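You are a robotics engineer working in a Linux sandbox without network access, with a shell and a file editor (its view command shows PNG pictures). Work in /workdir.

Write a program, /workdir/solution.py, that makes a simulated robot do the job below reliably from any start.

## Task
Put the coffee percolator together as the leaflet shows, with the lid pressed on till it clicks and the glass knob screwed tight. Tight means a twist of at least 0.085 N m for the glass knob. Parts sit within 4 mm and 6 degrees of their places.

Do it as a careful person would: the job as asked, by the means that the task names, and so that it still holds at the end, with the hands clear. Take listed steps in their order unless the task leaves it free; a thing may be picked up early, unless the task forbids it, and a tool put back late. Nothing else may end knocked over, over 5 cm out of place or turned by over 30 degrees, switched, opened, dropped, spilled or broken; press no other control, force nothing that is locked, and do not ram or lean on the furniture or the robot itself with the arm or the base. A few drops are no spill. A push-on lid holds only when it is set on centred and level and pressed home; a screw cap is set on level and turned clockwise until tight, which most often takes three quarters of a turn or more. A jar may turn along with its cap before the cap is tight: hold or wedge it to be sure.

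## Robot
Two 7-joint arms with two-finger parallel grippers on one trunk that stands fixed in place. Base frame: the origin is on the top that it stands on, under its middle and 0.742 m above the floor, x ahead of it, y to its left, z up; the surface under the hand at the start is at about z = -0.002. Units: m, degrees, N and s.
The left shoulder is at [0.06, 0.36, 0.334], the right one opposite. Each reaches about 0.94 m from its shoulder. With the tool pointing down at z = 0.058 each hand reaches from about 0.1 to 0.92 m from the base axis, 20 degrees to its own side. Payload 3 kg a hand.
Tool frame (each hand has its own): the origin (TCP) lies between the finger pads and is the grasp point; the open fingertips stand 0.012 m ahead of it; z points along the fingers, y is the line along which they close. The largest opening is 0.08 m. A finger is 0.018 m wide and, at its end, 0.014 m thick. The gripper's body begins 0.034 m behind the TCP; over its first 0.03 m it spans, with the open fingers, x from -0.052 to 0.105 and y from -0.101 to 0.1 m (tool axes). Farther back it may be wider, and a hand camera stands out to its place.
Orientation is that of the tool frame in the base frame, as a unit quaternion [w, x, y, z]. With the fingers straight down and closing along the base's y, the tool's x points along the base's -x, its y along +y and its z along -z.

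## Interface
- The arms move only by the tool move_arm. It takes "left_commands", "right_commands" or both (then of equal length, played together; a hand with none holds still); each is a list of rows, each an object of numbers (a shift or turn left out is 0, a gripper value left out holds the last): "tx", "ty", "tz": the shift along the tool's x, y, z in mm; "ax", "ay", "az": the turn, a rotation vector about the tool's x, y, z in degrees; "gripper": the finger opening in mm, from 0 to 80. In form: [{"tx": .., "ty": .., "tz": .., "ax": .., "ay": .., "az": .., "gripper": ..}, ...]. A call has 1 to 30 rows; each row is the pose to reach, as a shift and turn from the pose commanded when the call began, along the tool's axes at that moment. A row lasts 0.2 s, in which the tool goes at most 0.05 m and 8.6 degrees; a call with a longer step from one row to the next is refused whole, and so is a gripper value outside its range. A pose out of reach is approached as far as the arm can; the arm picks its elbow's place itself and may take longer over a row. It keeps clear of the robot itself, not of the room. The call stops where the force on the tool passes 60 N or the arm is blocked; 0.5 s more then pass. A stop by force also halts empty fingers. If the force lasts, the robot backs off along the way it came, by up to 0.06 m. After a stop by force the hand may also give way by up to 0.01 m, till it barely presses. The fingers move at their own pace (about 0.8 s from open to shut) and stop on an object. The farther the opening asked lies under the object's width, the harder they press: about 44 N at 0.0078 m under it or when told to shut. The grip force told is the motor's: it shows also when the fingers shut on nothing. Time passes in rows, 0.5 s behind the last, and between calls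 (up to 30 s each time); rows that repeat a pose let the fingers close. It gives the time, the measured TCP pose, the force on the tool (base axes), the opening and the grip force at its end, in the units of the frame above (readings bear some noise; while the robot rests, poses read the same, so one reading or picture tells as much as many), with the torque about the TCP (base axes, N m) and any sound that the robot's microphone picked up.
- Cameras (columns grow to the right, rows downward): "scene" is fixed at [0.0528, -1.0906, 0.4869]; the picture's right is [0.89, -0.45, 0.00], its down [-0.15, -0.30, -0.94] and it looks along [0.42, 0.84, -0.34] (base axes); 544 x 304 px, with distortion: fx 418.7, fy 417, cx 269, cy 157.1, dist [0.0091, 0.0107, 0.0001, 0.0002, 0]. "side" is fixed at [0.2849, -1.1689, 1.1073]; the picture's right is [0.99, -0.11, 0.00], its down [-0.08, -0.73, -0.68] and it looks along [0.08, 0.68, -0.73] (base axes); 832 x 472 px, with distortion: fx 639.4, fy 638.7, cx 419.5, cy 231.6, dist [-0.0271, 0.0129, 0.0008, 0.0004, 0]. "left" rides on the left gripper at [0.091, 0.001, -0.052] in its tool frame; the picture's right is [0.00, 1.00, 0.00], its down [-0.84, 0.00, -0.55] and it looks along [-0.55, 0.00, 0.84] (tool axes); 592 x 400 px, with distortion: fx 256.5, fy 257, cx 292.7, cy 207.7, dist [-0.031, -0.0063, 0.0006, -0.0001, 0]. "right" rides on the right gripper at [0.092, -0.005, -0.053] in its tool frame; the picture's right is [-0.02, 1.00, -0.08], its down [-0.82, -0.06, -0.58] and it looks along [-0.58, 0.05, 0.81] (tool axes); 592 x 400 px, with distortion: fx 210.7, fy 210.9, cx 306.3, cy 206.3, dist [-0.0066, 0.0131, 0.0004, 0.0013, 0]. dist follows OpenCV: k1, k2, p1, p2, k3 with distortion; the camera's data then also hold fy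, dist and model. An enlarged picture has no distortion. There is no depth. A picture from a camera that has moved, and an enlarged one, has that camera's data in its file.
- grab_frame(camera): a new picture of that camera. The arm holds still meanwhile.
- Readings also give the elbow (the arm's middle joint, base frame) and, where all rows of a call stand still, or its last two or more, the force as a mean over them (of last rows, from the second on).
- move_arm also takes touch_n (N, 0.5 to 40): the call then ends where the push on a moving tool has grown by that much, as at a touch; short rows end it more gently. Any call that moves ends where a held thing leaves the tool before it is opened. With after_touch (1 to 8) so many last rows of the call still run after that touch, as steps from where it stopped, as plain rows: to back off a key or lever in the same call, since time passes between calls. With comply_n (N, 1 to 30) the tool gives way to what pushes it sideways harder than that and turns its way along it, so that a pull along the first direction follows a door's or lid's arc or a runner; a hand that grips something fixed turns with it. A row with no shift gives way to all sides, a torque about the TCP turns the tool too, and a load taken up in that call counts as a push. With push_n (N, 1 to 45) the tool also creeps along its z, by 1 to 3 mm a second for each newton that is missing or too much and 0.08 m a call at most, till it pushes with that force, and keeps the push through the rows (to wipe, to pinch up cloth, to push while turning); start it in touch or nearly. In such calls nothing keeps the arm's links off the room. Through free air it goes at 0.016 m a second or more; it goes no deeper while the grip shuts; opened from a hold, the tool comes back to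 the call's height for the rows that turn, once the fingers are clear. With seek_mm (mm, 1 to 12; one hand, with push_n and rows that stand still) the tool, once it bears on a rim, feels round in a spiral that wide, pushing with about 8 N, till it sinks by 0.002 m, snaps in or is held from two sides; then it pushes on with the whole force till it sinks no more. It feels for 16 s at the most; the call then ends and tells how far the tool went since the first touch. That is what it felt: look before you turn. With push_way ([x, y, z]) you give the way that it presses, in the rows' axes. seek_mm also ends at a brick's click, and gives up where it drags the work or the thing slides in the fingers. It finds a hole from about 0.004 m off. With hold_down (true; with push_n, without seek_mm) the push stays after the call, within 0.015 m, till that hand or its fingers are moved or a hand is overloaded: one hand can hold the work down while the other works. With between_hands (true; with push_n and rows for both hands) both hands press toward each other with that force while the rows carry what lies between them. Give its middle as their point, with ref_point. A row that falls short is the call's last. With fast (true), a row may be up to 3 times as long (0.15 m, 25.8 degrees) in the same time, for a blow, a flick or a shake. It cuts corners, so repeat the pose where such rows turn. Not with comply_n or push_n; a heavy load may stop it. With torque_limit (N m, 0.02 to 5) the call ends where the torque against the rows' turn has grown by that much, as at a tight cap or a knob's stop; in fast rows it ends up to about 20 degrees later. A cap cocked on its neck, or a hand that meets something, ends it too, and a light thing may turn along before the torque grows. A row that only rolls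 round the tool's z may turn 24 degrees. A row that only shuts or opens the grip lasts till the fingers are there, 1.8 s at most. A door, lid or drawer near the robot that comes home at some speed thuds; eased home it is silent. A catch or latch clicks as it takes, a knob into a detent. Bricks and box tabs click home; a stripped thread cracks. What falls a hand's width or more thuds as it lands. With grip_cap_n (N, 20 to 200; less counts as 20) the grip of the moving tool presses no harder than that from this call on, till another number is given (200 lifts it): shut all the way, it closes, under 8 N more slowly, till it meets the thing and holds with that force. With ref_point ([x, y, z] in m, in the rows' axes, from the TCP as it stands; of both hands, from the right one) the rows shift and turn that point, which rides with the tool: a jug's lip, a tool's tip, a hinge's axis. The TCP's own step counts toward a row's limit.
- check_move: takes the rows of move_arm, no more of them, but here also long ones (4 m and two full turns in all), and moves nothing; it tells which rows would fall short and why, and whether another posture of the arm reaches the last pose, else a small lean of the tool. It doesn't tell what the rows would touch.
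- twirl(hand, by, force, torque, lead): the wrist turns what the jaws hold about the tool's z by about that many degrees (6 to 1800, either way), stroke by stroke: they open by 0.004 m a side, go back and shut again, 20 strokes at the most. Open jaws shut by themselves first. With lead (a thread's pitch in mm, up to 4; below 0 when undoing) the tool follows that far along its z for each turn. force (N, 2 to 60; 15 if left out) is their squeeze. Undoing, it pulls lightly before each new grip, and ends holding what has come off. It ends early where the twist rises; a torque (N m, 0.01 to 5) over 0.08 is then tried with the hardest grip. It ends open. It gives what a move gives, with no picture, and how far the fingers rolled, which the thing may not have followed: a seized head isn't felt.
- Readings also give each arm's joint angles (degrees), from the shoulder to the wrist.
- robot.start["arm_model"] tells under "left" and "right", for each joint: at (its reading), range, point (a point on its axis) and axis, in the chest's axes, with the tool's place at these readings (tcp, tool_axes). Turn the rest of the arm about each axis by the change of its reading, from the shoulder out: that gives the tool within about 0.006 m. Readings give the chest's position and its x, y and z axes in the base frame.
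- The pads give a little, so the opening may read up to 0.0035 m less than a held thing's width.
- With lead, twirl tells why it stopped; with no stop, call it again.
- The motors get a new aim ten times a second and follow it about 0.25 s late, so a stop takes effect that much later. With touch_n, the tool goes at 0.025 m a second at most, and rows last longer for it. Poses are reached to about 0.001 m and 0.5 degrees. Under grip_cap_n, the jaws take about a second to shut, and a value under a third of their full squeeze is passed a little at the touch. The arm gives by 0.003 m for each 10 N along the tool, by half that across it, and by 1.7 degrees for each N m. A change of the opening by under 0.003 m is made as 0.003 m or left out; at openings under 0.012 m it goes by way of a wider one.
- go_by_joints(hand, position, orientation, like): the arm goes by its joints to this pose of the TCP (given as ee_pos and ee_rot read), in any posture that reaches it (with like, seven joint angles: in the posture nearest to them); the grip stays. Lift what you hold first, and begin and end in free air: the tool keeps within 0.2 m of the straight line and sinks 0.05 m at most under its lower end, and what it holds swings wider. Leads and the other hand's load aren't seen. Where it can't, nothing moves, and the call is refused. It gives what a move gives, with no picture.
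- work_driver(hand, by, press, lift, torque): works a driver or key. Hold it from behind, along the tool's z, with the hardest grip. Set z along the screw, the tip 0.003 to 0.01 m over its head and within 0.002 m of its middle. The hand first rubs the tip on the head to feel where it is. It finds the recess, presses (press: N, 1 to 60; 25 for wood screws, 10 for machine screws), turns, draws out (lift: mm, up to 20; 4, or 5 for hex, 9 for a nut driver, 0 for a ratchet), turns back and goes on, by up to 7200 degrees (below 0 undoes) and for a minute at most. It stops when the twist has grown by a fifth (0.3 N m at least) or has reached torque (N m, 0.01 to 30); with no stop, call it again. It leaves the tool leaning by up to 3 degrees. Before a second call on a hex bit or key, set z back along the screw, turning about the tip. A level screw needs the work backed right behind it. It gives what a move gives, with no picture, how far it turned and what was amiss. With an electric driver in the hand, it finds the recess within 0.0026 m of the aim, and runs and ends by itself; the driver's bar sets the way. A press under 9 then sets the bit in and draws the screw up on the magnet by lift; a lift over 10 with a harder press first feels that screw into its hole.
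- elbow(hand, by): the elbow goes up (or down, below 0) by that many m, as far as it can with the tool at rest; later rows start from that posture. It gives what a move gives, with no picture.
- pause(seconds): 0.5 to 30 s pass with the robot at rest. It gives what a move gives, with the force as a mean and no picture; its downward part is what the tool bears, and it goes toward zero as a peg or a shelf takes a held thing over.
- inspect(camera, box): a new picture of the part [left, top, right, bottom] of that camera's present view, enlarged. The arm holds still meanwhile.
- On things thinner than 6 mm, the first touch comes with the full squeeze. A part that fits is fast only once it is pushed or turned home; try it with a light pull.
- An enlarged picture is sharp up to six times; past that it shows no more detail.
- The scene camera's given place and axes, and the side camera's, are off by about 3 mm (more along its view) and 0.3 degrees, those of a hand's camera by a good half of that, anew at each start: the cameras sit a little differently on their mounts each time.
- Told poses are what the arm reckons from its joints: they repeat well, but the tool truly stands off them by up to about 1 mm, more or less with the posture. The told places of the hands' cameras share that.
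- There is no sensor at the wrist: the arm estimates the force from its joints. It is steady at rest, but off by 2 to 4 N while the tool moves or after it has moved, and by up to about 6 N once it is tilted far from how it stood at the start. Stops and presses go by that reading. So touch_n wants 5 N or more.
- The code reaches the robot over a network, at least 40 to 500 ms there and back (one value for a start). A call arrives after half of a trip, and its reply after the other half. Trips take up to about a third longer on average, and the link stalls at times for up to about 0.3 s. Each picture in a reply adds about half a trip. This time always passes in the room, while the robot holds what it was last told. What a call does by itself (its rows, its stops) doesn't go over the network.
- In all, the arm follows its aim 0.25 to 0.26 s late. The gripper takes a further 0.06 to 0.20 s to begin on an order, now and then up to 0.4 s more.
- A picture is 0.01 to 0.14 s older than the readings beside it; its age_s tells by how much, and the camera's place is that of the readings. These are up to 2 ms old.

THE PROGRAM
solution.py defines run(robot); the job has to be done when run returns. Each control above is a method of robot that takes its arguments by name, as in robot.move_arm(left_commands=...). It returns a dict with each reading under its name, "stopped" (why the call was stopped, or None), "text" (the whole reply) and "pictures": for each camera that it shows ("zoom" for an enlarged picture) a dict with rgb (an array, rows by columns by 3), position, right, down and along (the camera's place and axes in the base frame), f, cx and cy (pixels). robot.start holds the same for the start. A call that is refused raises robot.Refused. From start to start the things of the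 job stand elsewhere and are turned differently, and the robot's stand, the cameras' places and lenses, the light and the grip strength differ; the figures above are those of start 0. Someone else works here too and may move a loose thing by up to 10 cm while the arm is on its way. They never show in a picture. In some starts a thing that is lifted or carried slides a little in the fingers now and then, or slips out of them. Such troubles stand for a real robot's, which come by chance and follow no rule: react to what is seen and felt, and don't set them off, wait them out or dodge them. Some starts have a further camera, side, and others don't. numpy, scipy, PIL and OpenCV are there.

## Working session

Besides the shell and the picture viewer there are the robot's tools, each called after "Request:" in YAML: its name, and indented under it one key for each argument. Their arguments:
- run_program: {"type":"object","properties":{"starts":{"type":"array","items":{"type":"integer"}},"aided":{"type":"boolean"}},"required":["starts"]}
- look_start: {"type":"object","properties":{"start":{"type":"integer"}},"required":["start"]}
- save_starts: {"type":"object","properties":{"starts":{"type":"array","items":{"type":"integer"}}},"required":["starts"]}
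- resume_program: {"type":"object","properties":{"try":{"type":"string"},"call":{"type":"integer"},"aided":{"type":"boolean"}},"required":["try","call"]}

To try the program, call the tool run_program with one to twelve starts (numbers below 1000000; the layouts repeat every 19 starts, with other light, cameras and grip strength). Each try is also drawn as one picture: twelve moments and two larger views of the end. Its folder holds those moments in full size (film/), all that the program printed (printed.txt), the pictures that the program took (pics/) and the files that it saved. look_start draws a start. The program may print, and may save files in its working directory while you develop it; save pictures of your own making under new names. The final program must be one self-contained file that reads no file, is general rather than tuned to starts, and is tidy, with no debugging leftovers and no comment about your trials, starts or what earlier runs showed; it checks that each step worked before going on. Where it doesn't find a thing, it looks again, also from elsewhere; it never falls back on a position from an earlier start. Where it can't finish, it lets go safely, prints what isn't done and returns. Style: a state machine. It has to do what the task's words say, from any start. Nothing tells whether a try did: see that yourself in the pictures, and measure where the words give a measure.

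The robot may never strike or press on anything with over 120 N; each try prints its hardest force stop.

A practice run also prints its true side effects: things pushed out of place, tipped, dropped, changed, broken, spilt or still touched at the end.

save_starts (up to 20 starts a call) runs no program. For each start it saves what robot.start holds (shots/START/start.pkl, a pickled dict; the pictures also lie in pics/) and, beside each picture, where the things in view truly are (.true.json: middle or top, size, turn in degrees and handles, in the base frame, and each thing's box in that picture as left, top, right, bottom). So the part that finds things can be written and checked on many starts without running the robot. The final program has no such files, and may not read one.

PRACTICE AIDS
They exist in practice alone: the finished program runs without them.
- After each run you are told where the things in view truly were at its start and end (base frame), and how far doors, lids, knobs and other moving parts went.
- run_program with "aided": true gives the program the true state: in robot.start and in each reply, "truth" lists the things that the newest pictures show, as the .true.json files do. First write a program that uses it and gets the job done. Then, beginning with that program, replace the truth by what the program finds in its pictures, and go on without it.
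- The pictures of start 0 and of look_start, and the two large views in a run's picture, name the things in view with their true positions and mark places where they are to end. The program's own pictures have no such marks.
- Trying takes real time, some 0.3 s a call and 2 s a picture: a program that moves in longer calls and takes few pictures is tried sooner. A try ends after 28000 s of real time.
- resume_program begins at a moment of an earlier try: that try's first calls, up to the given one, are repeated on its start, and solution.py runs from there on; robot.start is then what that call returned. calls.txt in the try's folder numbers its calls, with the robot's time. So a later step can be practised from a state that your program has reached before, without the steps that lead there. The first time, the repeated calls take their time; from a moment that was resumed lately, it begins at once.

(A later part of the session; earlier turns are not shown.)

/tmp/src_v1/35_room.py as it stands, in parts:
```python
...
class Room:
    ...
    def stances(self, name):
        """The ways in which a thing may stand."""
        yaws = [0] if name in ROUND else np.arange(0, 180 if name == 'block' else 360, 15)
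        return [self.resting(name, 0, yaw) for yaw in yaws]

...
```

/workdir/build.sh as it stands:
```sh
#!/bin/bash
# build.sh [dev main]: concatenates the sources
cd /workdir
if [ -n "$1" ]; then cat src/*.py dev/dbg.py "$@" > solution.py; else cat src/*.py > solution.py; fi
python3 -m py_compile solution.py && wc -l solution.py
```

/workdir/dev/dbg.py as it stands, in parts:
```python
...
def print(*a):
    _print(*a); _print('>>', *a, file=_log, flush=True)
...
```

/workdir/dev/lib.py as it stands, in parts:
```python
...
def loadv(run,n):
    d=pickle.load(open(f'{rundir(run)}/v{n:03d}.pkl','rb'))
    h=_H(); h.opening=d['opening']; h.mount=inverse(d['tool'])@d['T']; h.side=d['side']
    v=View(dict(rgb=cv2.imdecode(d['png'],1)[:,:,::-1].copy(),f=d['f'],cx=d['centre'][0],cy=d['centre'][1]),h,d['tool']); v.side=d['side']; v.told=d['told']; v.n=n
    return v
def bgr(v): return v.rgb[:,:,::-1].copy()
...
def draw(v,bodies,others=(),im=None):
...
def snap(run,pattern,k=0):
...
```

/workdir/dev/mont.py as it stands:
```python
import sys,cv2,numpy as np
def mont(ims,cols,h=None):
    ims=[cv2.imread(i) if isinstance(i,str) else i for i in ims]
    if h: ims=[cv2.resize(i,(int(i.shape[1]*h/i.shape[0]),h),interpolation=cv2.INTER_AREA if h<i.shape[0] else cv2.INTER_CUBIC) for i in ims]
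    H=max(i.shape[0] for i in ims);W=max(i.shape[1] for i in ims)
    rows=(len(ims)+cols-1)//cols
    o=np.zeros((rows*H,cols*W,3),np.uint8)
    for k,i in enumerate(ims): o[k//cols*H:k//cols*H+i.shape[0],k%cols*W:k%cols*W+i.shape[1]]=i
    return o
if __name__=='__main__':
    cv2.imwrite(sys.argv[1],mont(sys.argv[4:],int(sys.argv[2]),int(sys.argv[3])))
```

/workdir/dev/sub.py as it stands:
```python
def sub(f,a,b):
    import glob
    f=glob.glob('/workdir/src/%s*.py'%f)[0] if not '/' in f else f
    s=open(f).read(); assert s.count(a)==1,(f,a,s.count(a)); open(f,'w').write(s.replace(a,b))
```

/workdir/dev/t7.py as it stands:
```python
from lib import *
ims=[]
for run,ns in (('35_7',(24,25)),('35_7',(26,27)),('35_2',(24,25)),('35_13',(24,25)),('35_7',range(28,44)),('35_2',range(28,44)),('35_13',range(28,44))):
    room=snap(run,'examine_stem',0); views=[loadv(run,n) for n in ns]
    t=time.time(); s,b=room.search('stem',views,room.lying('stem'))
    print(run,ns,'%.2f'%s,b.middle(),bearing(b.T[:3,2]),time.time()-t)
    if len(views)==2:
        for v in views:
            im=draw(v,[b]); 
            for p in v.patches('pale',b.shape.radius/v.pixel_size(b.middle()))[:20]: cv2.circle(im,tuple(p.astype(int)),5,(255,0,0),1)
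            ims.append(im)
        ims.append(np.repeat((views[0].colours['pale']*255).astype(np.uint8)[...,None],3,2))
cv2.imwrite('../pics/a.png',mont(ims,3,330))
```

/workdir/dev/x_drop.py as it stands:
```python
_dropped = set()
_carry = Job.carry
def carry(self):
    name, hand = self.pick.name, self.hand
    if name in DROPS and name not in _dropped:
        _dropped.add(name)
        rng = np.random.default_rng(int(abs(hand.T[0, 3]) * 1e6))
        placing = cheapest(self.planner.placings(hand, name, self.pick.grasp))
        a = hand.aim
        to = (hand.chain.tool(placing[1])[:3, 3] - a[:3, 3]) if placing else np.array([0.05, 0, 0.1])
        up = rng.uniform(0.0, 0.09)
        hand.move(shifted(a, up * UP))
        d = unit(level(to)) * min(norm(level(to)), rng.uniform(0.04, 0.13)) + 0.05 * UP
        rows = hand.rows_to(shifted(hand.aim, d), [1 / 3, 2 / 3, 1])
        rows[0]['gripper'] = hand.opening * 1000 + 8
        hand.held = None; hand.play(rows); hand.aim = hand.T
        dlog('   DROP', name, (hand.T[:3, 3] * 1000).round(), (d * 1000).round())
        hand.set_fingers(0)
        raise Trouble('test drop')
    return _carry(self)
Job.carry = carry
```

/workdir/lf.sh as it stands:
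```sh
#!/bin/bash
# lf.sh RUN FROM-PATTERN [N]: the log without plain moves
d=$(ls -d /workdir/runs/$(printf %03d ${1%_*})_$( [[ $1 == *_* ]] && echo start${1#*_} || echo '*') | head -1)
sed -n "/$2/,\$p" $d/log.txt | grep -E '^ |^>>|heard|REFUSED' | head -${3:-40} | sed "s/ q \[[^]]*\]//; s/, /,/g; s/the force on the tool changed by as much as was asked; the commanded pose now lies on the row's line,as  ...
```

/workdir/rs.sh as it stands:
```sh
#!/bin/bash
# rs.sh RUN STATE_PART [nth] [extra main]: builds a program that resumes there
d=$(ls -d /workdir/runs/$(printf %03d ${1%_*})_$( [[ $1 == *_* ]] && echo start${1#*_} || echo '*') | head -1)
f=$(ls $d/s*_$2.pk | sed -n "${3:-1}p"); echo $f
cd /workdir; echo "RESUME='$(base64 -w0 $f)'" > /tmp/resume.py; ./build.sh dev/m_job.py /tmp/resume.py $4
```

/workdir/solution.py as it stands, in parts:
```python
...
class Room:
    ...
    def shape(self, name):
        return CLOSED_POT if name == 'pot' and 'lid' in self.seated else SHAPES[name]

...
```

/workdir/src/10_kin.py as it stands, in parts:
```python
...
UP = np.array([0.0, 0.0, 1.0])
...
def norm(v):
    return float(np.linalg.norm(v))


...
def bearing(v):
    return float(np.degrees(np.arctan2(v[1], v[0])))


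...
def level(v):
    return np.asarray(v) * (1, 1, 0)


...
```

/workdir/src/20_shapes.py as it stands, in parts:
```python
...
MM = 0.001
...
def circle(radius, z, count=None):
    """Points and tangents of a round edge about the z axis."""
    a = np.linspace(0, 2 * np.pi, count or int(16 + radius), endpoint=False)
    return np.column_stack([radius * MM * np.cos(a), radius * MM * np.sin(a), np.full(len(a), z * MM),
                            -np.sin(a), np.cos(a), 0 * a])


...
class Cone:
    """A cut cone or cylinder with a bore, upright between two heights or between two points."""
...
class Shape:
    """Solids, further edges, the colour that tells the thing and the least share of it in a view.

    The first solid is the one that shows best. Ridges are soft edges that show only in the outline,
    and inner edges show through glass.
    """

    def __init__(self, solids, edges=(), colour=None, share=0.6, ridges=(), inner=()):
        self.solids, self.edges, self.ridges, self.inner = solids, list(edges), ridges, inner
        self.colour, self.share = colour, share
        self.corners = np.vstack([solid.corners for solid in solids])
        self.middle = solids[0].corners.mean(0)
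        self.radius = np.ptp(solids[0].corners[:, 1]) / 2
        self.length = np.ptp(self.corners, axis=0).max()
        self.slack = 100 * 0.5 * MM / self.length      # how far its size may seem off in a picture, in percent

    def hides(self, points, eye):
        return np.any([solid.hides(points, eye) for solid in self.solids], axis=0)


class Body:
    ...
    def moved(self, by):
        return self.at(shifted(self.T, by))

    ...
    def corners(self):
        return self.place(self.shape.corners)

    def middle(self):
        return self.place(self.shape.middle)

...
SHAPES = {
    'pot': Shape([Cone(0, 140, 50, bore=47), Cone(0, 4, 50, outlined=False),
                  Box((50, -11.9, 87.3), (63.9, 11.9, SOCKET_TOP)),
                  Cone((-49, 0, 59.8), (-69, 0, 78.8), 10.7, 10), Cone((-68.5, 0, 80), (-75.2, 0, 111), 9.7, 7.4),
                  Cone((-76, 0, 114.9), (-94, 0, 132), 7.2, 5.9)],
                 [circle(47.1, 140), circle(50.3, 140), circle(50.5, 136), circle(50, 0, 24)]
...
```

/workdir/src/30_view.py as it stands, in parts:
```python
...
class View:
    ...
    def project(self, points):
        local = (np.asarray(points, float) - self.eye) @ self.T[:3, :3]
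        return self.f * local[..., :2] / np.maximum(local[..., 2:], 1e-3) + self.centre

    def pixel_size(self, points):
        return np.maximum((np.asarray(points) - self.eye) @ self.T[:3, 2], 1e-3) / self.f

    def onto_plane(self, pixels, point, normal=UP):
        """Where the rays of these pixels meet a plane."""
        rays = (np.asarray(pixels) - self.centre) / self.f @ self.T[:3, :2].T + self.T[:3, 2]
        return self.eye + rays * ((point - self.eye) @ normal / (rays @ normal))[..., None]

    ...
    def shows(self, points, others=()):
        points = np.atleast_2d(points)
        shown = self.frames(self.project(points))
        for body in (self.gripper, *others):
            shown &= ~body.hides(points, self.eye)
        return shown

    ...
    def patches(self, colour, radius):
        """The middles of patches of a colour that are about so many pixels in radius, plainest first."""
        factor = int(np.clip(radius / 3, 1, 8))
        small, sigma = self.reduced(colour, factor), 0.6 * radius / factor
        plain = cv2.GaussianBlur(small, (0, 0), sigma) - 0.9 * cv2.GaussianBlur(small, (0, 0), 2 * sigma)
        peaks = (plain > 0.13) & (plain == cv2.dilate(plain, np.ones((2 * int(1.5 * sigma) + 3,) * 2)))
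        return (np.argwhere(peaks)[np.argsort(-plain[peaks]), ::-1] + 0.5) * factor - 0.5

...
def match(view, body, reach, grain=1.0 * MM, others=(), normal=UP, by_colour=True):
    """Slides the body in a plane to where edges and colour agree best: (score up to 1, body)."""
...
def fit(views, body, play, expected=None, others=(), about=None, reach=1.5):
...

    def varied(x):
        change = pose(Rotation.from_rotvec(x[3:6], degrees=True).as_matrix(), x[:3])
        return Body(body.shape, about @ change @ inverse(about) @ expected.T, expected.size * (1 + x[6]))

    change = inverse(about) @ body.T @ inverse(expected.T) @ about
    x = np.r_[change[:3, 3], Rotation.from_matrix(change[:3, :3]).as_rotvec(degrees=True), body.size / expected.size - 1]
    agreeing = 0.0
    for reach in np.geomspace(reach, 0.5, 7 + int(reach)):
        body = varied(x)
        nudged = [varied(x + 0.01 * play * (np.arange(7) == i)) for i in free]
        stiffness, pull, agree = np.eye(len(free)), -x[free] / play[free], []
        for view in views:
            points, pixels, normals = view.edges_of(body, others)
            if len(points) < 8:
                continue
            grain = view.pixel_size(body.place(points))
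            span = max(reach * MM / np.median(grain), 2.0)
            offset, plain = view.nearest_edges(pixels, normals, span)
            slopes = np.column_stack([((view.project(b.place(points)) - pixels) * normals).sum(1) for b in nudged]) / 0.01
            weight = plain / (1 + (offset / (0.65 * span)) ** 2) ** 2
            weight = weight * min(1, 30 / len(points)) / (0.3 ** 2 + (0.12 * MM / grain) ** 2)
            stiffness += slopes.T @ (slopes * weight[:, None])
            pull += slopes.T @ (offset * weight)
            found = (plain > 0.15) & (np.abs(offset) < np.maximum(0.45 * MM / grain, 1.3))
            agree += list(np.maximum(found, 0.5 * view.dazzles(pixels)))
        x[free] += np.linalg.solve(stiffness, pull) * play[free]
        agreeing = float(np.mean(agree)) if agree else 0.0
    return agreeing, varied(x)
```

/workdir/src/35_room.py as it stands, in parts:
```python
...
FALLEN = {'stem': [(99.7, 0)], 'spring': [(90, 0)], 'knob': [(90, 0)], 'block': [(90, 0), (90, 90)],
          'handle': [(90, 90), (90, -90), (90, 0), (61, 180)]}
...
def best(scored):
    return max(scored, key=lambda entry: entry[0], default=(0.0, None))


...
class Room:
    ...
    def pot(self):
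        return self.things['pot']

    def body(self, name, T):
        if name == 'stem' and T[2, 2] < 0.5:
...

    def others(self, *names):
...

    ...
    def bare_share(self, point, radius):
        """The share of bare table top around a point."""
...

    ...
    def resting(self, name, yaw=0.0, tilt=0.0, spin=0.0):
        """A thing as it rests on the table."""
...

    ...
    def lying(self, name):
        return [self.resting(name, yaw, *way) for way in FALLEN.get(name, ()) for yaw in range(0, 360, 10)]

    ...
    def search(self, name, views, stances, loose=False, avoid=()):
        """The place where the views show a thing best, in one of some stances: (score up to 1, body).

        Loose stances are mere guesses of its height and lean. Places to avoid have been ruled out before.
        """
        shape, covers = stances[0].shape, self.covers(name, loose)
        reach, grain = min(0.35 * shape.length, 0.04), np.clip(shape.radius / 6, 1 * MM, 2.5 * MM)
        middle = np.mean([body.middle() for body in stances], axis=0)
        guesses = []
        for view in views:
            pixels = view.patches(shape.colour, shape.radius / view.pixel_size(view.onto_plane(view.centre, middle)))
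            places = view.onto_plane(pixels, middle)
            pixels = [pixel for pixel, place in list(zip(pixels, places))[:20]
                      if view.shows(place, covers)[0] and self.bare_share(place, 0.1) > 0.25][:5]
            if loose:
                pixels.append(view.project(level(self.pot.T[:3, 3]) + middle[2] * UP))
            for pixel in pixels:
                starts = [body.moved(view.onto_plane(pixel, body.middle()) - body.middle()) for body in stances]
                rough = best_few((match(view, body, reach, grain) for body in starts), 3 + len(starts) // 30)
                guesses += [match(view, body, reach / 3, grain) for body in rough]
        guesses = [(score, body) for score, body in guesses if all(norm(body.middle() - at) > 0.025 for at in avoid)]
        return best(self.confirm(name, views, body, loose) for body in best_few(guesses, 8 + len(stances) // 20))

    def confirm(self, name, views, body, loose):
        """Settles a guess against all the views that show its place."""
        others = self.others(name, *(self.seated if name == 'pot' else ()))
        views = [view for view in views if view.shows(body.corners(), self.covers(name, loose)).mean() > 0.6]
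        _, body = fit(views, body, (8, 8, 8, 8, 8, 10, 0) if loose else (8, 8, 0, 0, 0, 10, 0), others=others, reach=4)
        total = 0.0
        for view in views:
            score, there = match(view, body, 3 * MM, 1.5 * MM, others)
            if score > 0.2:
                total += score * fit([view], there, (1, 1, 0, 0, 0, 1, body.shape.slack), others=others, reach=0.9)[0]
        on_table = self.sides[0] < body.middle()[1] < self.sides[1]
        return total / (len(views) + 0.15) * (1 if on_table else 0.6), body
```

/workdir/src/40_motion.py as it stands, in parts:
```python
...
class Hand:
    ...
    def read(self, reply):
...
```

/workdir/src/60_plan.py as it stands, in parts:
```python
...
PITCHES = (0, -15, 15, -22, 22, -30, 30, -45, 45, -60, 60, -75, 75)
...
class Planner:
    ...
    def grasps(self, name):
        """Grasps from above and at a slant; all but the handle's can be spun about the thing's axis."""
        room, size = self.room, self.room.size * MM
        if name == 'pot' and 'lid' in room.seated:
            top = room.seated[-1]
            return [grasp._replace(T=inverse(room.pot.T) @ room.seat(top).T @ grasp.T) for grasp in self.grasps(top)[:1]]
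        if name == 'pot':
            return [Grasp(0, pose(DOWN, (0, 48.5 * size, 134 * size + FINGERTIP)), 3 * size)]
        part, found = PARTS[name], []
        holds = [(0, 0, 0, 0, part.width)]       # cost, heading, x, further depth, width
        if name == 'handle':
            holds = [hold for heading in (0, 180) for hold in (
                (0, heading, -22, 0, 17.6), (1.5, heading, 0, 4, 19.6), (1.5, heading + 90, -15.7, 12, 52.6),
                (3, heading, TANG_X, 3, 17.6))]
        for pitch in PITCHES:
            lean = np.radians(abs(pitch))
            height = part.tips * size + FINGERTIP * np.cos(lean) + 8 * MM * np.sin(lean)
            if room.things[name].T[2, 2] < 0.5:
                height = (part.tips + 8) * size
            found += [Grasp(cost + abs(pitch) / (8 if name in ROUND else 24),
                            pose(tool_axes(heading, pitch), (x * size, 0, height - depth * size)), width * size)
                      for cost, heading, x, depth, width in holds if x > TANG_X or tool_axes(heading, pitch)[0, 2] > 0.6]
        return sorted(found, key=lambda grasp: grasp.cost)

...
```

View /workdir/pics/a.png

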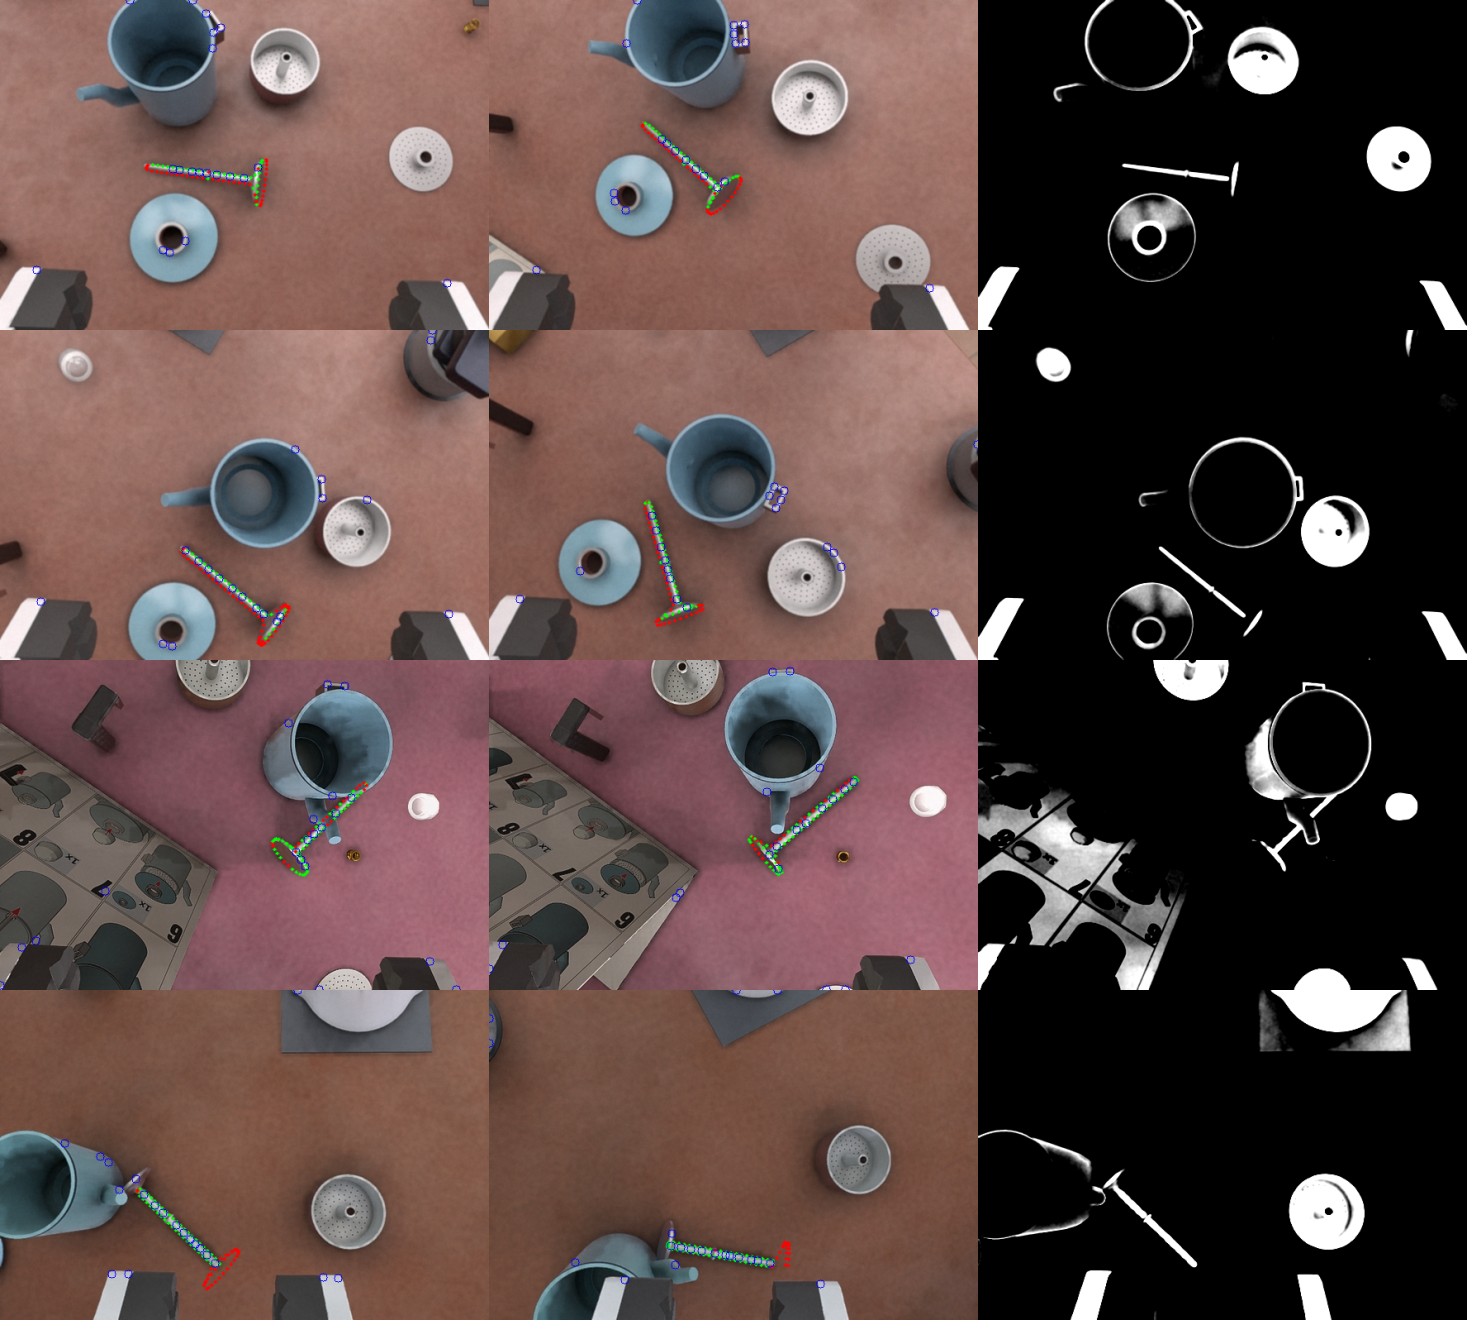

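```bash
cd /workdir/dev; cat > t8.py <<'EOF'
from lib import *
ims=[]
for run,ns,mid,yaw in (('35_7',(24,25),(0.3893,-0.1105,0.013),-98.6),('35_2',(24,25),(0.343,0.0215,0.006),160.3),('35_13',(24,25),(0.378,0.1365,0.0126),48.5)):
    room=snap(run,'examine_stem',0); views=[loadv(run,n) for n in ns]
    b=room.resting('stem',yaw,99.7); b=b.moved(level(np.array(mid)-b.middle()))
    s,b=room.confirm('stem',views,b,False); print(run,'%.2f'%s,b.middle(),[match(v,b,0.003,0.0015,room.others('stem'))[0] for v in views],[match(v,b,0.003,0.0015,room.others('stem'),by_colour=False)[0] for v in views])
    for v in views:
        p=v.project(b.corners()); c=((p.min(0)+p.max(0))/2).astype(int)
        for im in (bgr(v),draw(v,[b],room.others('stem'))):
            ims.append(cv2.resize(cv2.getRectSubPix(im,(170,130),tuple(map(float,c))),None,fx=3,fy=3,interpolation=cv2.INTER_CUBIC))
cv2.imwrite('../pics/a.png',mont(ims,4,350))
EOF
python3 t8.py
```

```text
35_7 0.28 [ 0.3895 -0.1113  0.013 ] [0.5784974883578412, 0.4888699682151827] [0.5784974883578412, 0.4888699682151827]
35_2 0.39 [0.3425 0.0224 0.0059] [0.5642410077755612, 0.6264782416764706] [0.5728227521491344, 0.6284643022777283]
35_13 0.60 [0.3773 0.1368 0.0126] [0.696934407132157, 0.6747703854673134] [0.7094067965041507, 0.6846385847843651]
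```

View /workdir/pics/a.png

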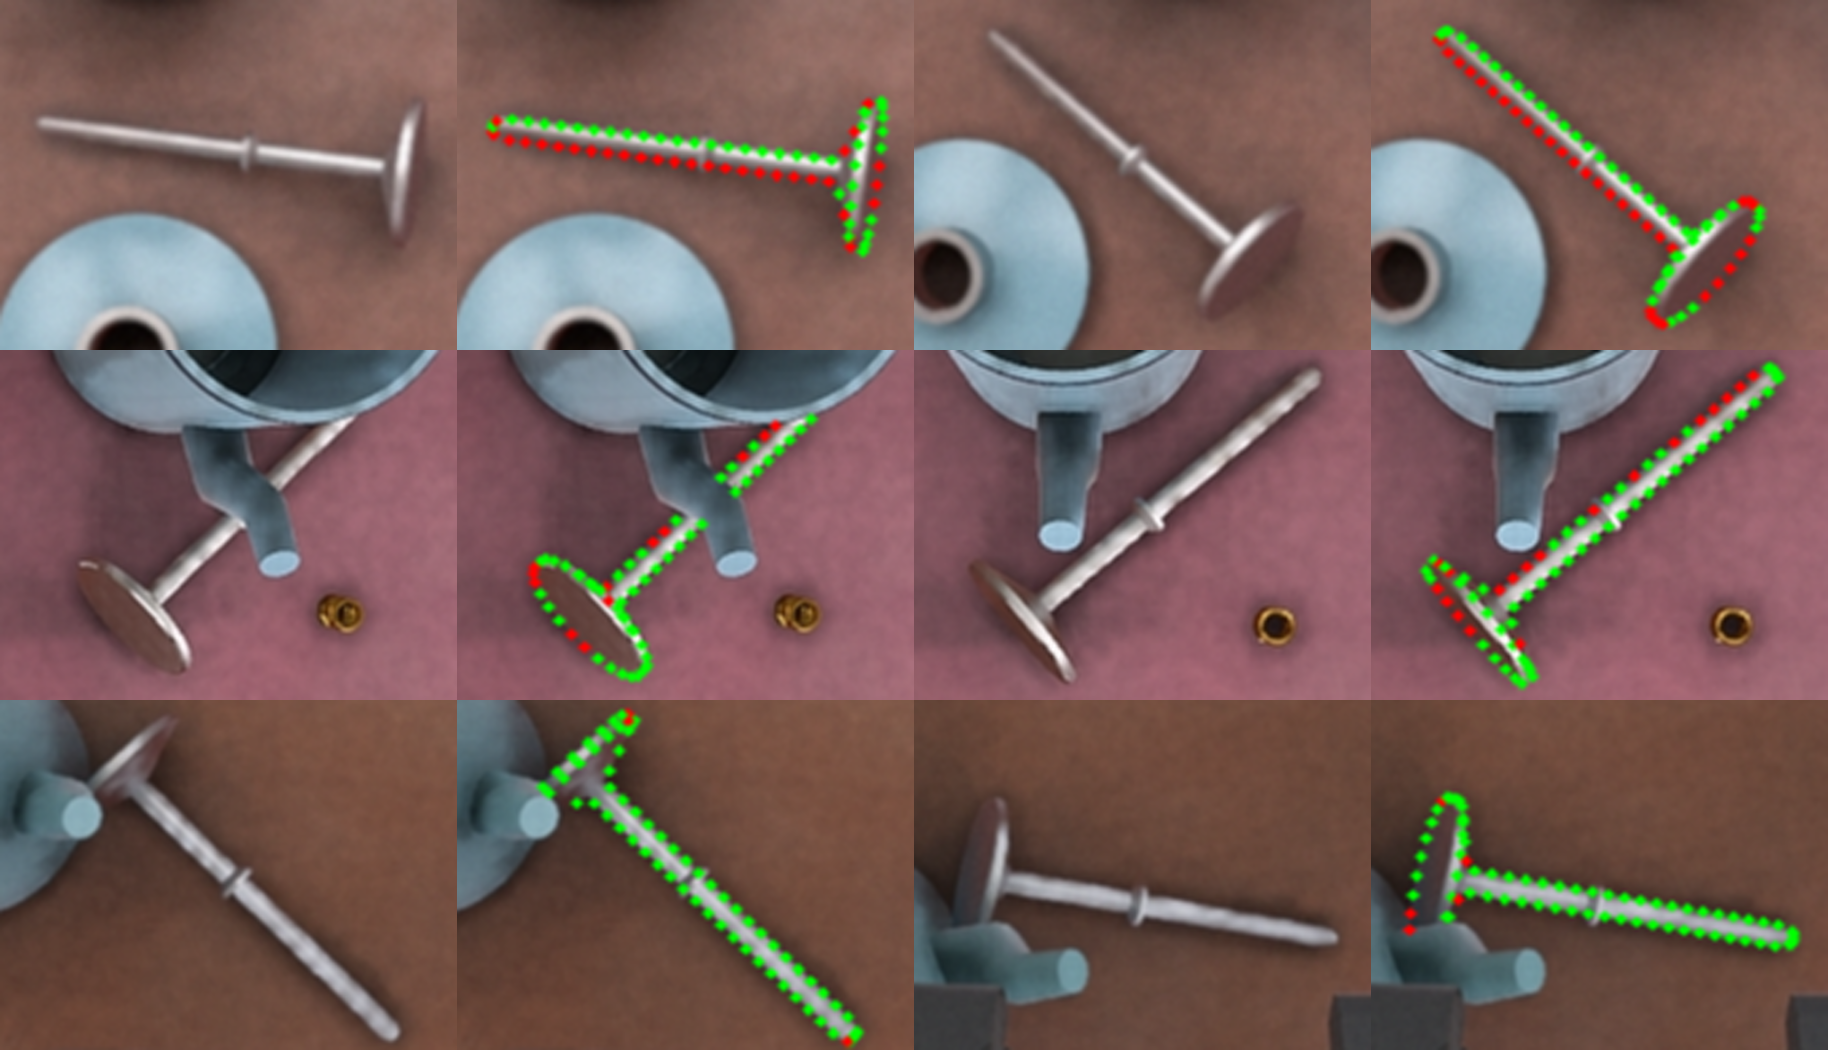

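```bash
cd /workdir/dev; cat > e1.py <<'EOF'
from sub import sub
sub('20', """FALLEN_STEM = Shape(SHAPES['stem'].solids[2:] + SHAPES['stem'].solids[:2], [circle(28.1, 3.2, 24)], 'pale', 0.25,
                    [circle(28.1, 0, 24), circle(2.6, 146, 8)])""", """# On its side, the stem shows mainly as a bright band that is narrower than its tube.
FALLEN_STEM = Shape([Cone(12, 146, 3.1), *SHAPES['stem'].solids[:2]], [circle(28.1, 3.2)], 'pale', 0.25, [circle(28.1, 0)])""")
EOF
python3 e1.py; python3 t8.py; cat > t9.py <<'EOF'
from lib import *
room=snap('35_13','examine_stem',0)
for n in (24,25):
  view=loadv('35_13',n); st=room.lying('stem'); middle=np.mean([b.middle() for b in st],0)
  px=view.patches('pale',st[0].shape.radius/view.pixel_size(view.onto_plane(view.centre,middle)))
  for p in px[:5]:
    r=sorted((match(view,b.moved(view.onto_plane(p,b.middle())-b.middle()),0.04,0.001) for b in st),key=lambda e:-e[0])[:4]
    print(view.onto_plane(p,middle),[(round(s,2),round(bearing(b.T[:3,2]))) for s,b in r])
EOF
python3 t9.py; python3 t7.py
```

```text
35_7 0.33 [ 0.3889 -0.1087  0.0128] [0.6132192392833531, 0.5275428757220729] [0.6132192392833531, 0.5275428757220729]
35_2 0.46 [0.3445 0.0226 0.0056] [0.5663941364623746, 0.6367802001542491] [0.583968021134596, 0.6435756326414818]
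35_13 0.59 [0.3784 0.1379 0.0124] [0.669276492729383, 0.6773339360611612] [0.6791625198077511, 0.6868276713939849]
[0.4192 0.1826 0.0124] [(0.58, -130), (0.36, 50), (0.28, 40), (0.28, 60)]
[0.3323 0.064  0.0124] [(0.25, -130), (0.2, 60), (0.2, -110), (0.19, 180)]
[0.3164 0.0874 0.0124] [(0.27, -130), (0.18, 60), (0.18, 50), (0.16, 40)]
[ 0.2759 -0.0073  0.0124] [(0.28, -110), (0.27, 70), (0.23, -160), (0.21, -150)]
[0.0811 0.2805 0.0124] [(0.34, 50), (0.32, 40), (0.3, 70), (0.29, 60)]
[0.4172 0.181  0.0124] [(0.4, -130), (0.25, -140), (0.23, 40), (0.23, -150)]
[0.3218 0.0974 0.0124] [(0.29, -130), (0.18, 50), (0.17, 40), (0.15, -120)]
[0.3578 0.0822 0.0124] [(0.36, -130), (0.25, 50), (0.23, 60), (0.23, 150)]
[0.1332 0.3552 0.0124] [(0.29, 70), (0.24, -90), (0.16, -100), (0.14, 80)]
[0.109  0.3055 0.0124] [(0.27, -90), (0.27, 70), (0.17, 50), (0.14, 80)]
35_7 (24, 25) 0.33 [ 0.3882 -0.1126  0.0128] -98.75665566677341 2.8692729473114014
35_7 (26, 27) 0.35 [ 0.3885 -0.1125  0.0128] -98.56307520838202 2.949317216873169
35_2 (24, 25) 0.48 [0.3408 0.0237 0.0056] 160.27250116994577 2.7113304138183594
35_13 (24, 25) 0.58 [0.3784 0.1379 0.0124] 45.79045915434465 2.7406532764434814
35_7 range(28, 44) 0.41 [ 0.3874 -0.113   0.0128] -98.55642531455149 13.591002941131592
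35_2 range(28, 44) 0.35 [0.3388 0.0229 0.0056] 160.17306425909732 8.82767915725708
35_13 range(28, 44) 0.34 [0.6034 0.686  0.0124] 170.81721720748692 10.844423055648804
```

```bash
cd /workdir/dev; cat > e1.py <<'EOF'
from sub import sub
sub('20', """    and inner edges show through glass.
    \"\"\"

    def __init__(self, solids, edges=(), colour=None, share=0.6, ridges=(), inner=()):""", """    inner edges show through glass, and blur tells how far off an edge may seem (mm).
    \"\"\"

    def __init__(self, solids, edges=(), colour=None, share=0.6, ridges=(), inner=(), blur=0.5):""")
sub('20', "self.colour, self.share = colour, share", "self.colour, self.share, self.blur = colour, share, blur")
sub('20', """'pale', 0.25, [circle(28.1, 0)])""", """'pale', 0.25,
                    [circle(28.1, 0)], blur=1.3)""")
sub('30', "np.geomspace(reach, 0.5, 7 + int(reach))", "np.geomspace(max(reach, body.shape.blur), body.shape.blur, 7 + int(reach))")
sub('30', "np.maximum(0.45 * MM / grain, 1.3))", "np.maximum(0.9 * reach * MM / grain, 1.3))")
sub('35', """        middle = np.mean([body.middle() for body in stances], axis=0)
""", """        if shape is FALLEN_STEM:
            reach, grain = shape.length / 2, 2 * MM
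        middle = np.mean([body.middle() for body in stances], axis=0)
""")
sub('35', """        return [self.resting(name, yaw, *way) for way in FALLEN.get(name, ()) for yaw in range(0, 360, 10)]""",
"""        yaws = range(0, 360, 5 if name == 'stem' else 10)
        return [self.resting(name, yaw, *way) for way in FALLEN.get(name, ()) for yaw in yaws]""")
EOF
python3 e1.py; python3 t7.py
```

```text
35_7 (24, 25) 0.34 [ 0.3875 -0.1125  0.0128] -99.30658759021769 4.29101824760437
35_7 (26, 27) 0.35 [ 0.3886 -0.1125  0.0128] -98.48092300724826 4.285809755325317
35_2 (24, 25) 0.47 [0.3445 0.0226 0.0056] 160.55896716815624 4.28417444229126
35_13 (24, 25) 0.59 [0.3784 0.1379 0.0124] 45.77484907012423 4.113128185272217
35_7 range(28, 44) 0.41 [ 0.3872 -0.113   0.0128] -98.74151639801013 21.6911404132843
35_2 range(28, 44) 0.41 [0.3344 0.0246 0.0056] 160.37527538153864 13.141016244888306
35_13 range(28, 44) 0.39 [0.3786 0.1379 0.0124] 48.30538493315488 19.878617763519287
```

```bash
cd /workdir/dev; cat > e1.py <<'EOF'
from sub import sub
s=open('../src/35_room.py').read()
a=s.index("        shape, covers = stances[0].shape"); b=s.index("    def confirm")
s=s[:a]+'''        guesses = [(score, body) for shape in {body.shape for body in stances} for view in views
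                   for score, body in self.guesses(name, view, [body for body in stances if body.shape is shape], loose)
                   if all(norm(body.middle() - at) > 0.025 for at in avoid)]
        return best(self.confirm(name, views, body, loose) for body in best_few(guesses, 8 + len(stances) // 20))

    def guesses(self, name, view, stances, loose):
        """Rough matches of some stances to the patches of the thing's colour in a view."""
        shape, covers = stances[0].shape, self.covers(name, loose)
        reach, grain = min(0.35 * shape.length, 0.04), np.clip(shape.radius / 6, 1 * MM, 2.5 * MM)
        if shape is FALLEN_STEM:
            reach, grain = shape.length / 2, 2 * MM
        middle = np.mean([body.middle() for body in stances], axis=0)
        pixels = view.patches(shape.colour, shape.radius / view.pixel_size(view.onto_plane(view.centre, middle)))[:20]
        pixels = [pixel for pixel, place in zip(pixels, view.onto_plane(pixels, middle))
                  if view.shows(place, covers)[0] and self.bare_share(place, 0.1) > 0.25][:5]
        if loose:
            pixels.append(view.project(level(self.pot.T[:3, 3]) + middle[2] * UP))
        for pixel in pixels:
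            starts = [body.moved(view.onto_plane(pixel, body.middle()) - body.middle()) for body in stances]
            for body in best_few((match(view, body, reach, grain) for body in starts), 3 + len(starts) // 30):
                yield match(view, body, reach / 3, grain)

'''+s[b:]
open('../src/35_room.py','w').write(s)
sub('60', """        for pitch in PITCHES:
            lean""", """        if name == 'stem' and room.things[name].T[2, 2] < 0.5:
            holds = [(0, 0, 0, 35, part.width), (1, 0, 0, 0, part.width)]
        for pitch in PITCHES:
            lean""")
EOF
python3 e1.py; cat pl.py | head -30; cat dbg.py | head -70; ls ../runs/035_start7 | grep pk$ | head -12;  ls ../runs/035_start18 | grep handle.pk$ | head -12
```

```text
from lib import *
class Rob:
    Refused=Exception
    def check_move(s,**k): return dict(text='',stopped=None)
    def __init__(s,n): s.start=pickle.load(open(f'/workdir/shots/{n}/start.pkl','rb'))
def world(st):
    T=truth(st); room=Room(); room.unseen_height=0
    p=T['pot']; room.size=s=p['size'][2]/0.14; room.table=p['centre'][2]-p['size'][2]/2
    for n,t in T.items():
        R=turn('z',t['yaw']); c=np.array(t['centre'])
        if n=='leaflet':
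            room.things[n]=Body(SHAPES[n],pose(turn('ZY',(t['yaw']+90,29)),(*(c-0.096*R[:,1])[:2],room.table)))
        elif n in SHAPES: room.things[n]=room.resting(n,t['yaw']).moved(level(c+R[:,0]*{'pot':0.0155,'handle':0.0157}.get(n,0)*s))
    r=Rob(st); L,R=Hand(r,'left',room),Hand(r,'right',room); L.other=R; R.other=L
    return room,Planner(room,[L,R])
def tag(k): return '%s%s%.1f p%.0f'%(k.name[:3]+' ',k.hand.side[0],k.cost,np.degrees(np.arcsin(-k.grasp.T[2,0])))+(' x%.0f'%(k.grasp.T[0,3]*1000) if k.name=='handle' else '') if k else 'NONE'
def plan(P,n):
    k=P.direct(n)
    if k: return tag(k)
    k=P.by_the_table(n)
    if k: return 'TABLE '+tag(k)
    k=P.making_room(n)
    return n+' ROOM '+tag(k)+(' %.3f'%norm(k.shift) if k else '')
if __name__=='__main__':
  for st in map(int,sys.argv[1:]):
    room,P=world(st); out=[]; t0=time.process_time()
    for n in PARTS:
        if n in room.things: out.append(plan(P,n))
        room.seated.append(n); room.put('pot',room.pot)
    print(st,'|'.join(out),'t%.0f'%(time.process_time()-t0),flush=True)

# ---- development hooks (not part of the final program)
import pickle as _pk, time as _time, os as _os
np.set_printoptions(precision=4, suppress=True, linewidth=200)
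_n = [0]
_log = open('log.txt', 'w')
_print = print
def print(*a):
    _print(*a); _print('>>', *a, file=_log, flush=True)
def dlog(*a):
    _print(*a, file=_log, flush=True)
_look = Hand.look_at
def _look_at(self, *a, **k):
    v = _look(self, *a, **k)
    _n[0] += 1
    v.n = _n[0]
    _pk.dump(dict(png=cv2.imencode('.png', v.rgb[:, :, ::-1])[1], f=v.f, centre=v.centre, tool=v.tool, T=v.T, opening=self.opening, side=self.side, told=self.told_mount, things={n: (b.T, b.size) for n, b in self.room.things.items()}, table=self.room.table), open('v%03d.pkl' % _n[0], 'wb'))

    return v
Hand.look_at = _look_at
class _Rob:
    def __init__(s, r): s.r = r; s.start = r.start; s.Refused = r.Refused; s.k = 0; s.truth = {t['name']: t for t in r.start.get('truth') or []}
    def __getattr__(s, name):
        def f(**kw):
            s.k += 1
            side = kw.get('hand') or kw.get('camera') or ('left' if 'left_commands' in kw else 'right')
            try:
                o = getattr(s.r, name)(**kw)
            except s.Refused as e:
                dlog(s.k, name, side, 'REFUSED', e); raise
            for t in o.get('truth') or []: s.truth[t['name']] = t
            if name == 'inspect': return o
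            if name == 'check_move':
                dlog(s.k, 'check', side, 'no clear' not in o['text']); return o
            extra = [l for l in o['text'].split('\n') if not l.startswith(('left_', 'right_', 'chest', 't:')) and 'joints allow' not in l]
            opts = {k: v for k, v in kw.items() if k not in ('hand', 'position', 'orientation', 'like', 'left_commands', 'right_commands')}
            if side + '_ee_pos' in o:
                dq = (' dq%.1f' % np.abs(np.array(o[side + '_joint angles']) - kw['like']).max()) if 'like' in kw else ''
                dlog(s.k, name[:4], side[0], 't', o['t'], o[side + '_ee_pos'], 'F', o[side + '_ft_force'], 'Mz', o[side + '_wrist_torque'][2], 'op', o[side + '_opening'], o[side + '_gripper_force'], 'q', [int(x) for x in o[side + '_joint angles']], dq, opts or '', extra or '')
            else:
                dlog(s.k, name, side, extra)
            return o
        return f
s000_begin_stem.pk
s002_survey_stem.pk
s038_approach_stem.pk
s043_take_stem.pk
s050_carry_stem.pk
s053_recover_stem.pk
s055_examine_stem.pk
s072_survey_stem.pk
s103_examine_stem.pk
s112_survey_stem.pk
s143_examine_stem.pk
s158_survey_stem.pk
s530_approach_handle.pk
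s534_take_handle.pk
s541_carry_handle.pk
s544_recover_handle.pk
s547_examine_handle.pk
s564_approach_handle.pk
s568_recover_handle.pk
s570_examine_handle.pk
s586_approach_handle.pk
s590_recover_handle.pk
s592_survey_handle.pk
s622_examine_handle.pk
```

```bash
cd /workdir; sed -i 's/^DROPS = .*/DROPS = set(PARTS) - {"stem"}/' dev/drops.py; cat dev/drops.py dev/x_drop.py > dev/xd.py; ./rs.sh 35_7 examine_stem 1 dev/xd.py
```

```text
/workdir/runs/035_start7/s055_examine_stem.pk
2197 solution.py
```

Request:
resume_program:
  try: "035_start7"
  call: 55
  aided: true

```text
start 7: the program ran to its end; ended at 2886 s after 1358 calls; force stops 0; side effects: none; picture: runs/036_start7/film.png
truly, at the start (base frame, m): percolator pot middle [0.289, -0.149, 0.066], turned 124.0 degrees; pump stem middle [0.416, 0.016, 0.069], turned 105.0 degrees; brass spring middle [0.193, 0.25, 0.007], turned -133.0 degrees; coffee basket middle [0.258, -0.006, 0.024], turned 54.0 degrees; spreader plate middle [0.369, 0.17, 0.006], turned 137.0 degrees; pot handle middle [0.485, -0.33, 0.048], turned -134.0 degrees; pot lid middle [0.463, -0.137, 0.014], turned 22.0 degrees; glass knob middle [0.253, -0.384, 0.015], turned 43.0 degrees; leaflet middle [0.714, -0.39, 0.135], turned -90.0 degrees; handle block middle [0.434, -0.488, 0.015], turned -72.0 degrees
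truly, at the end (base frame, m): percolator pot middle [0.219, -0.171, 0.066], turned 116.0 degrees; pump stem middle [0.212, -0.156, 0.073], turned 52.0 degrees; brass spring middle [0.213, -0.156, 0.073], turned -97.0 degrees; coffee basket middle [0.213, -0.156, 0.107], turned 38.0 degrees; spreader plate middle [0.213, -0.156, 0.13], turned 35.0 degrees; pot handle middle [0.539, -0.325, 0.008], turned -74.0 degrees; pot lid middle [0.212, -0.157, 0.144], turned 3.0 degrees; glass knob middle [0.212, -0.157, 0.169], turned -165.0 degrees
spring: test drop
basket: test drop
spreader: test drop
lid: test drop
knob: test drop
knob: there is no way to take it
knob: the fingers did not close on the knob
knob: it does not go in
knob: it is not to be seen there
knob: the fingers did not close on the knob
knob: there is no way to take it
knob: it is not to be seen there
handle: test drop
handle: there is no way to take it
handle: there is no way to take it
handle: there is no way to take it
handle: there is no way to take it
handle: there is no way to take it
handle: there is no way to take it
handle: there is no way to take it
handle: there is no way to take it
handle: there is no way to take it
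handle: there is no way to take it
handle: there is no way to take it
handle: there is no way to take it
Not done: handle not put on.
```

```bash
cd /workdir; W=130 ./lf.sh 36_7 "examine" 22; echo; W=130 ./lf.sh 36_7 "DROP knob" 120 | grep -E "knob" | grep -v "search" | head -48; ./lf.sh 36_7 "DROP handle" 8
```

```text
 see_pot pot v23 ag 0.99 at [280.1 -136.2 -1.5] d [-0.1 0. 0.1] yaw 124.0 s 0.971
 search stem v24..25 73 score 0.40 (([387.,-112., 13.]),'tilt 100 yaw -99') cpu 4
 search stem v26..27 73 score 0.51 (([389.,-109., 13.]),'tilt 100 yaw -99') cpu 4
 locate fallen v27 ag 0.64 at [400.2 -34.6 26.5] d [-0. -0.2 0.8] tilt 0.1 yaw 81.5 s 0.963
 locate stem (([389.,-109., 14.]),100) true ([0.389,-0.106,0.014],-166.0,100)
 see_pot pot v28 ag 0.93 at [280.5 -136.3 -2.] d [-0. -0.1 -0.5] yaw 123.9 s 0.971
 see_pot pot v29 ag 0.99 at [203.2 -155.8 -1.7] d [-0.1 0.1 0.3] yaw 124.7 s 0.971
 search stem v30..31 73 score 0.40 (([387.,-112., 13.]),'tilt 100 yaw -99') cpu 4
 search stem v32..33 73 score 0.56 (([388.,-112., 13.]),'tilt 100 yaw -98') cpu 4
 locate fallen v33 ag 0.90 at [399.3 -37.5 25.5] d [-0. 0. -0.2] yaw 81.6 s 0.971
 locate stem (([388.,-112., 13.]),100) true ([0.389,-0.106,0.014],-166.0,100)
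 take fallen v34 ag 1.00 at [400. -38.7 26.1] d [0.7 -0.5 0.5] tilt 0.2 yaw 81.4 s 0.972
 take fallen v35 ag 0.99 at [400.2 -38.7 26.] d [0.2 0. -0.] tilt 0.1 yaw 81.3 s 0.973
 see_held fallen v36 ag 0.94 at [506.9 60.9 70.] d [7. 10.3 1.] tilt 3.0 yaw -118.1 s 0.978
 see_pot pot v37 ag 0.99 at [203.2 -155.6 -1.6] d [0.1 0.2 0.1] yaw 124.6 s 0.971
 search stem v38..39 73 score 0.64 (([492., 37., -0.]),'tilt 0 yaw -1') cpu 3
 search stem v40..41 73 score 0.57 (([492., 37., -0.]),'tilt 0 yaw -1') cpu 4
 locate stem v41 ag 0.84 at [492. 36.9 -2.4] d [-0.1 -0. -0.8] yaw -1.0 s 0.973
 locate stem (([492., 37., -1.]),0) true ([0.492,0.038,0.069],88.0,0)
 take stem v42 ag 1.00 at [492.5 37.3 -2.2] d [-0.5 -0.1 0.1] yaw -1.1 s 0.971
 take stem v43 ag 0.98 at [492.4 37.3 -2.7] d [-0.1 0. -0.5] yaw -1.1 s 0.974
 take stem v43 ag 0.98 at [492.3 37.1 -3.4] d [0.3 0.7 1.7] yaw -1.1 s 0.976

 DROP knob [268. -298. 187.] [15. 86. 50.]
>> knob: test drop
 locate knob v109 ag 0.66 at [260.2 -377.7 14.9] d [-0.2 -0.2 -1.] tilt 0.2 yaw -62.7 s 0.965
 locate knob v111 ag 0.71 at [199.7 -156.1 142.6] d [-0.4 -0.4 -1.3] tilt 1.7 yaw 125.0 s 0.990
 locate knob (([204.,-158., 156.]),18) true ([0.264,-0.393,0.015],10.0,94)
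>> knob: there is no way to take it
 locate knob v116 ag 0.58 at [260.6 -377.3 17.] d [0.2 -0. 1.1] tilt 0.5 yaw -69.3 s 0.963
 locate knob v118 ag 0.80 at [204.5 -157.8 153.5] d [0. 0. 0.1] yaw 125.5 s 0.970
 locate knob (([205.,-158., 168.]),1) true ([0.264,-0.393,0.015],10.0,94)
 take knob v119 ag 0.62 at [204.9 -157.3 153.6] d [0.2 -0.2 0.] yaw 125.5 s 0.971
 take knob v120 ag 0.54 at [204.4 -158.3 152.] d [-0.4 -1. -1.6] yaw 125.6 s 0.982
 take knob v120 ag 0.56 at [204.4 -158.2 152.] d [-1.2 -2.5 -3.9] yaw 125.6 s 0.982
>> knob: the fingers did not close on the knob
 locate knob v142 ag 0.62 at [260.3 -377.9 16.1] d [-0.1 -0.2 0.2] tilt 0.3 yaw -61.8 s 0.958
 locate knob (([264.,-391., 16.]),90) true ([0.264,-0.393,0.015],10.0,94)
 take knob v143 ag 0.65 at [260.3 -377.8 16.1] d [-0. 0.2 -0.] tilt 0.6 yaw -62.4 s 0.970
 take knob v144 ag 0.64 at [260.4 -377.7 16.2] d [0.1 0. 0.1] tilt 0.7 yaw -63.0 s 0.971
 take knob v144 ag 0.67 at [260.5 -377.6 15.6] d [0.2 -0.3 2.5] tilt 0.9 yaw -63.2 s 0.978
 see_held knob v145 ag 0.79 at [304.2 -158.1 201.2] d [-0.2 0.1 0.1] tilt 0.7 yaw -175.2 s 0.978
 height knob 165.4
 see_held knob v148 ag 0.81 at [205.4 -157.2 167.] d [0.2 -0.1 0.2] tilt 0.2 yaw -175.3 s 0.980
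 height knob 166.4
 see_held knob v149 ag 0.81 at [205.4 -156.9 167.2] d [-0.1 -0. 0.1] tilt 0.3 yaw -175.3 s 0.978
 height knob 166.4
 see_held knob v150 ag 0.84 at [205.8 -156.6 167.1] d [0.1 -0. -0.1] tilt 0.2 yaw -175.3 s 0.981
 height knob 166.2
 see_held knob v151 ag 0.81 at [204.6 -157. 166.7] d [0.1 -0. -0.1] tilt 0.2 yaw -175.3 s 0.985
 height knob 166.2
 see_held knob v152 ag 0.83 at [204.8 -157.4 166.7] d [0. 0. -0.1] tilt 0.1 yaw -175.2 s 0.987
 height knob 165.9
 see_held knob v153 ag 0.83 at [206.2 -157.4 166.8] d [-0. 0. -0.] tilt 0.1 yaw -175.3 s 0.986
 height knob 166.0
 see_held knob v154 ag 0.81 at [206.2 -156.2 166.3] d [-0. -0. 0.] tilt 0.1 yaw -175.3 s 0.986
 height knob 166.2
 see_held knob v155 ag 0.81 at [204.4 -155.2 166.7] d [-0. 0. 0.] yaw -175.3 s 0.986
 height knob 165.9
 see_held knob v156 ag 0.83 at [203.2 -156.6 166.6] d [0. 0. 0.] yaw -175.3 s 0.986
 height knob 166.2
 see_held knob v157 ag 0.82 at [203. -158. 167.2] d [-0. 0. -0.] yaw -175.3 s 0.986
 height knob 166.2
 see_held knob v158 ag 0.82 at [205. -158.4 166.6] d [0. 0. -0.] yaw -175.3 s 0.986
>> knob: it does not go in
 see_held knob v159 ag 0.78 at [271.4 -419.5 58.5] d [0.2 -0.2 -0.1] tilt 0.5 yaw -64.1 s 0.981
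 locate knob v164 ag 0.54 at [258.5 -378.8 15.2] d [-0.2 -0.2 -0.7] tilt 0.3 yaw -60.9 s 0.960
 locate knob v166 ag 0.41 at [260.7 -388.1 3.5] d [-0.2 0.3 0.2] tilt 1.5 yaw 126.5 s 0.967
 locate knob None true ([0.263,-0.394,0.015],12.0,94)
 locate knob v170 ag 0.48 at [263.7 -393.6 3.5] d [0.9 0.6 5.1] yaw 0.8 s 0.930
 locate knob v172 ag 0.59 at [211.9 -157.8 150.2] d [0.1 0.1 0.2] tilt 0.5 yaw 126.8 s 0.972
 DROP handle [396. -238. 277.] [-94. 87. 50.]
>> handle: test drop
 see_pot closed v276 ag 0.98 at [212.6 -157.2 -1.] d [-0.1 0.2 0.1] yaw 116.6 s 0.971
 search handle v277..278 168 score 0.52 (([543.,-340., 8.]),'tilt 90 yaw -29') cpu 10
 search handle v279..280 168 score 0.46 (([543.,-339., 8.]),'tilt 90 yaw -29') cpu 10
 locate handle v280 ag 0.74 at [495.5 -352.9 6.9] d [-0.1 -0.2 -1.1] yaw -74.1 s 0.972
 locate handle (([543.,-339., 7.]),90) true ([0.539,-0.325,0.008],-74.0,90)
>> handle: there is no way to take it
```

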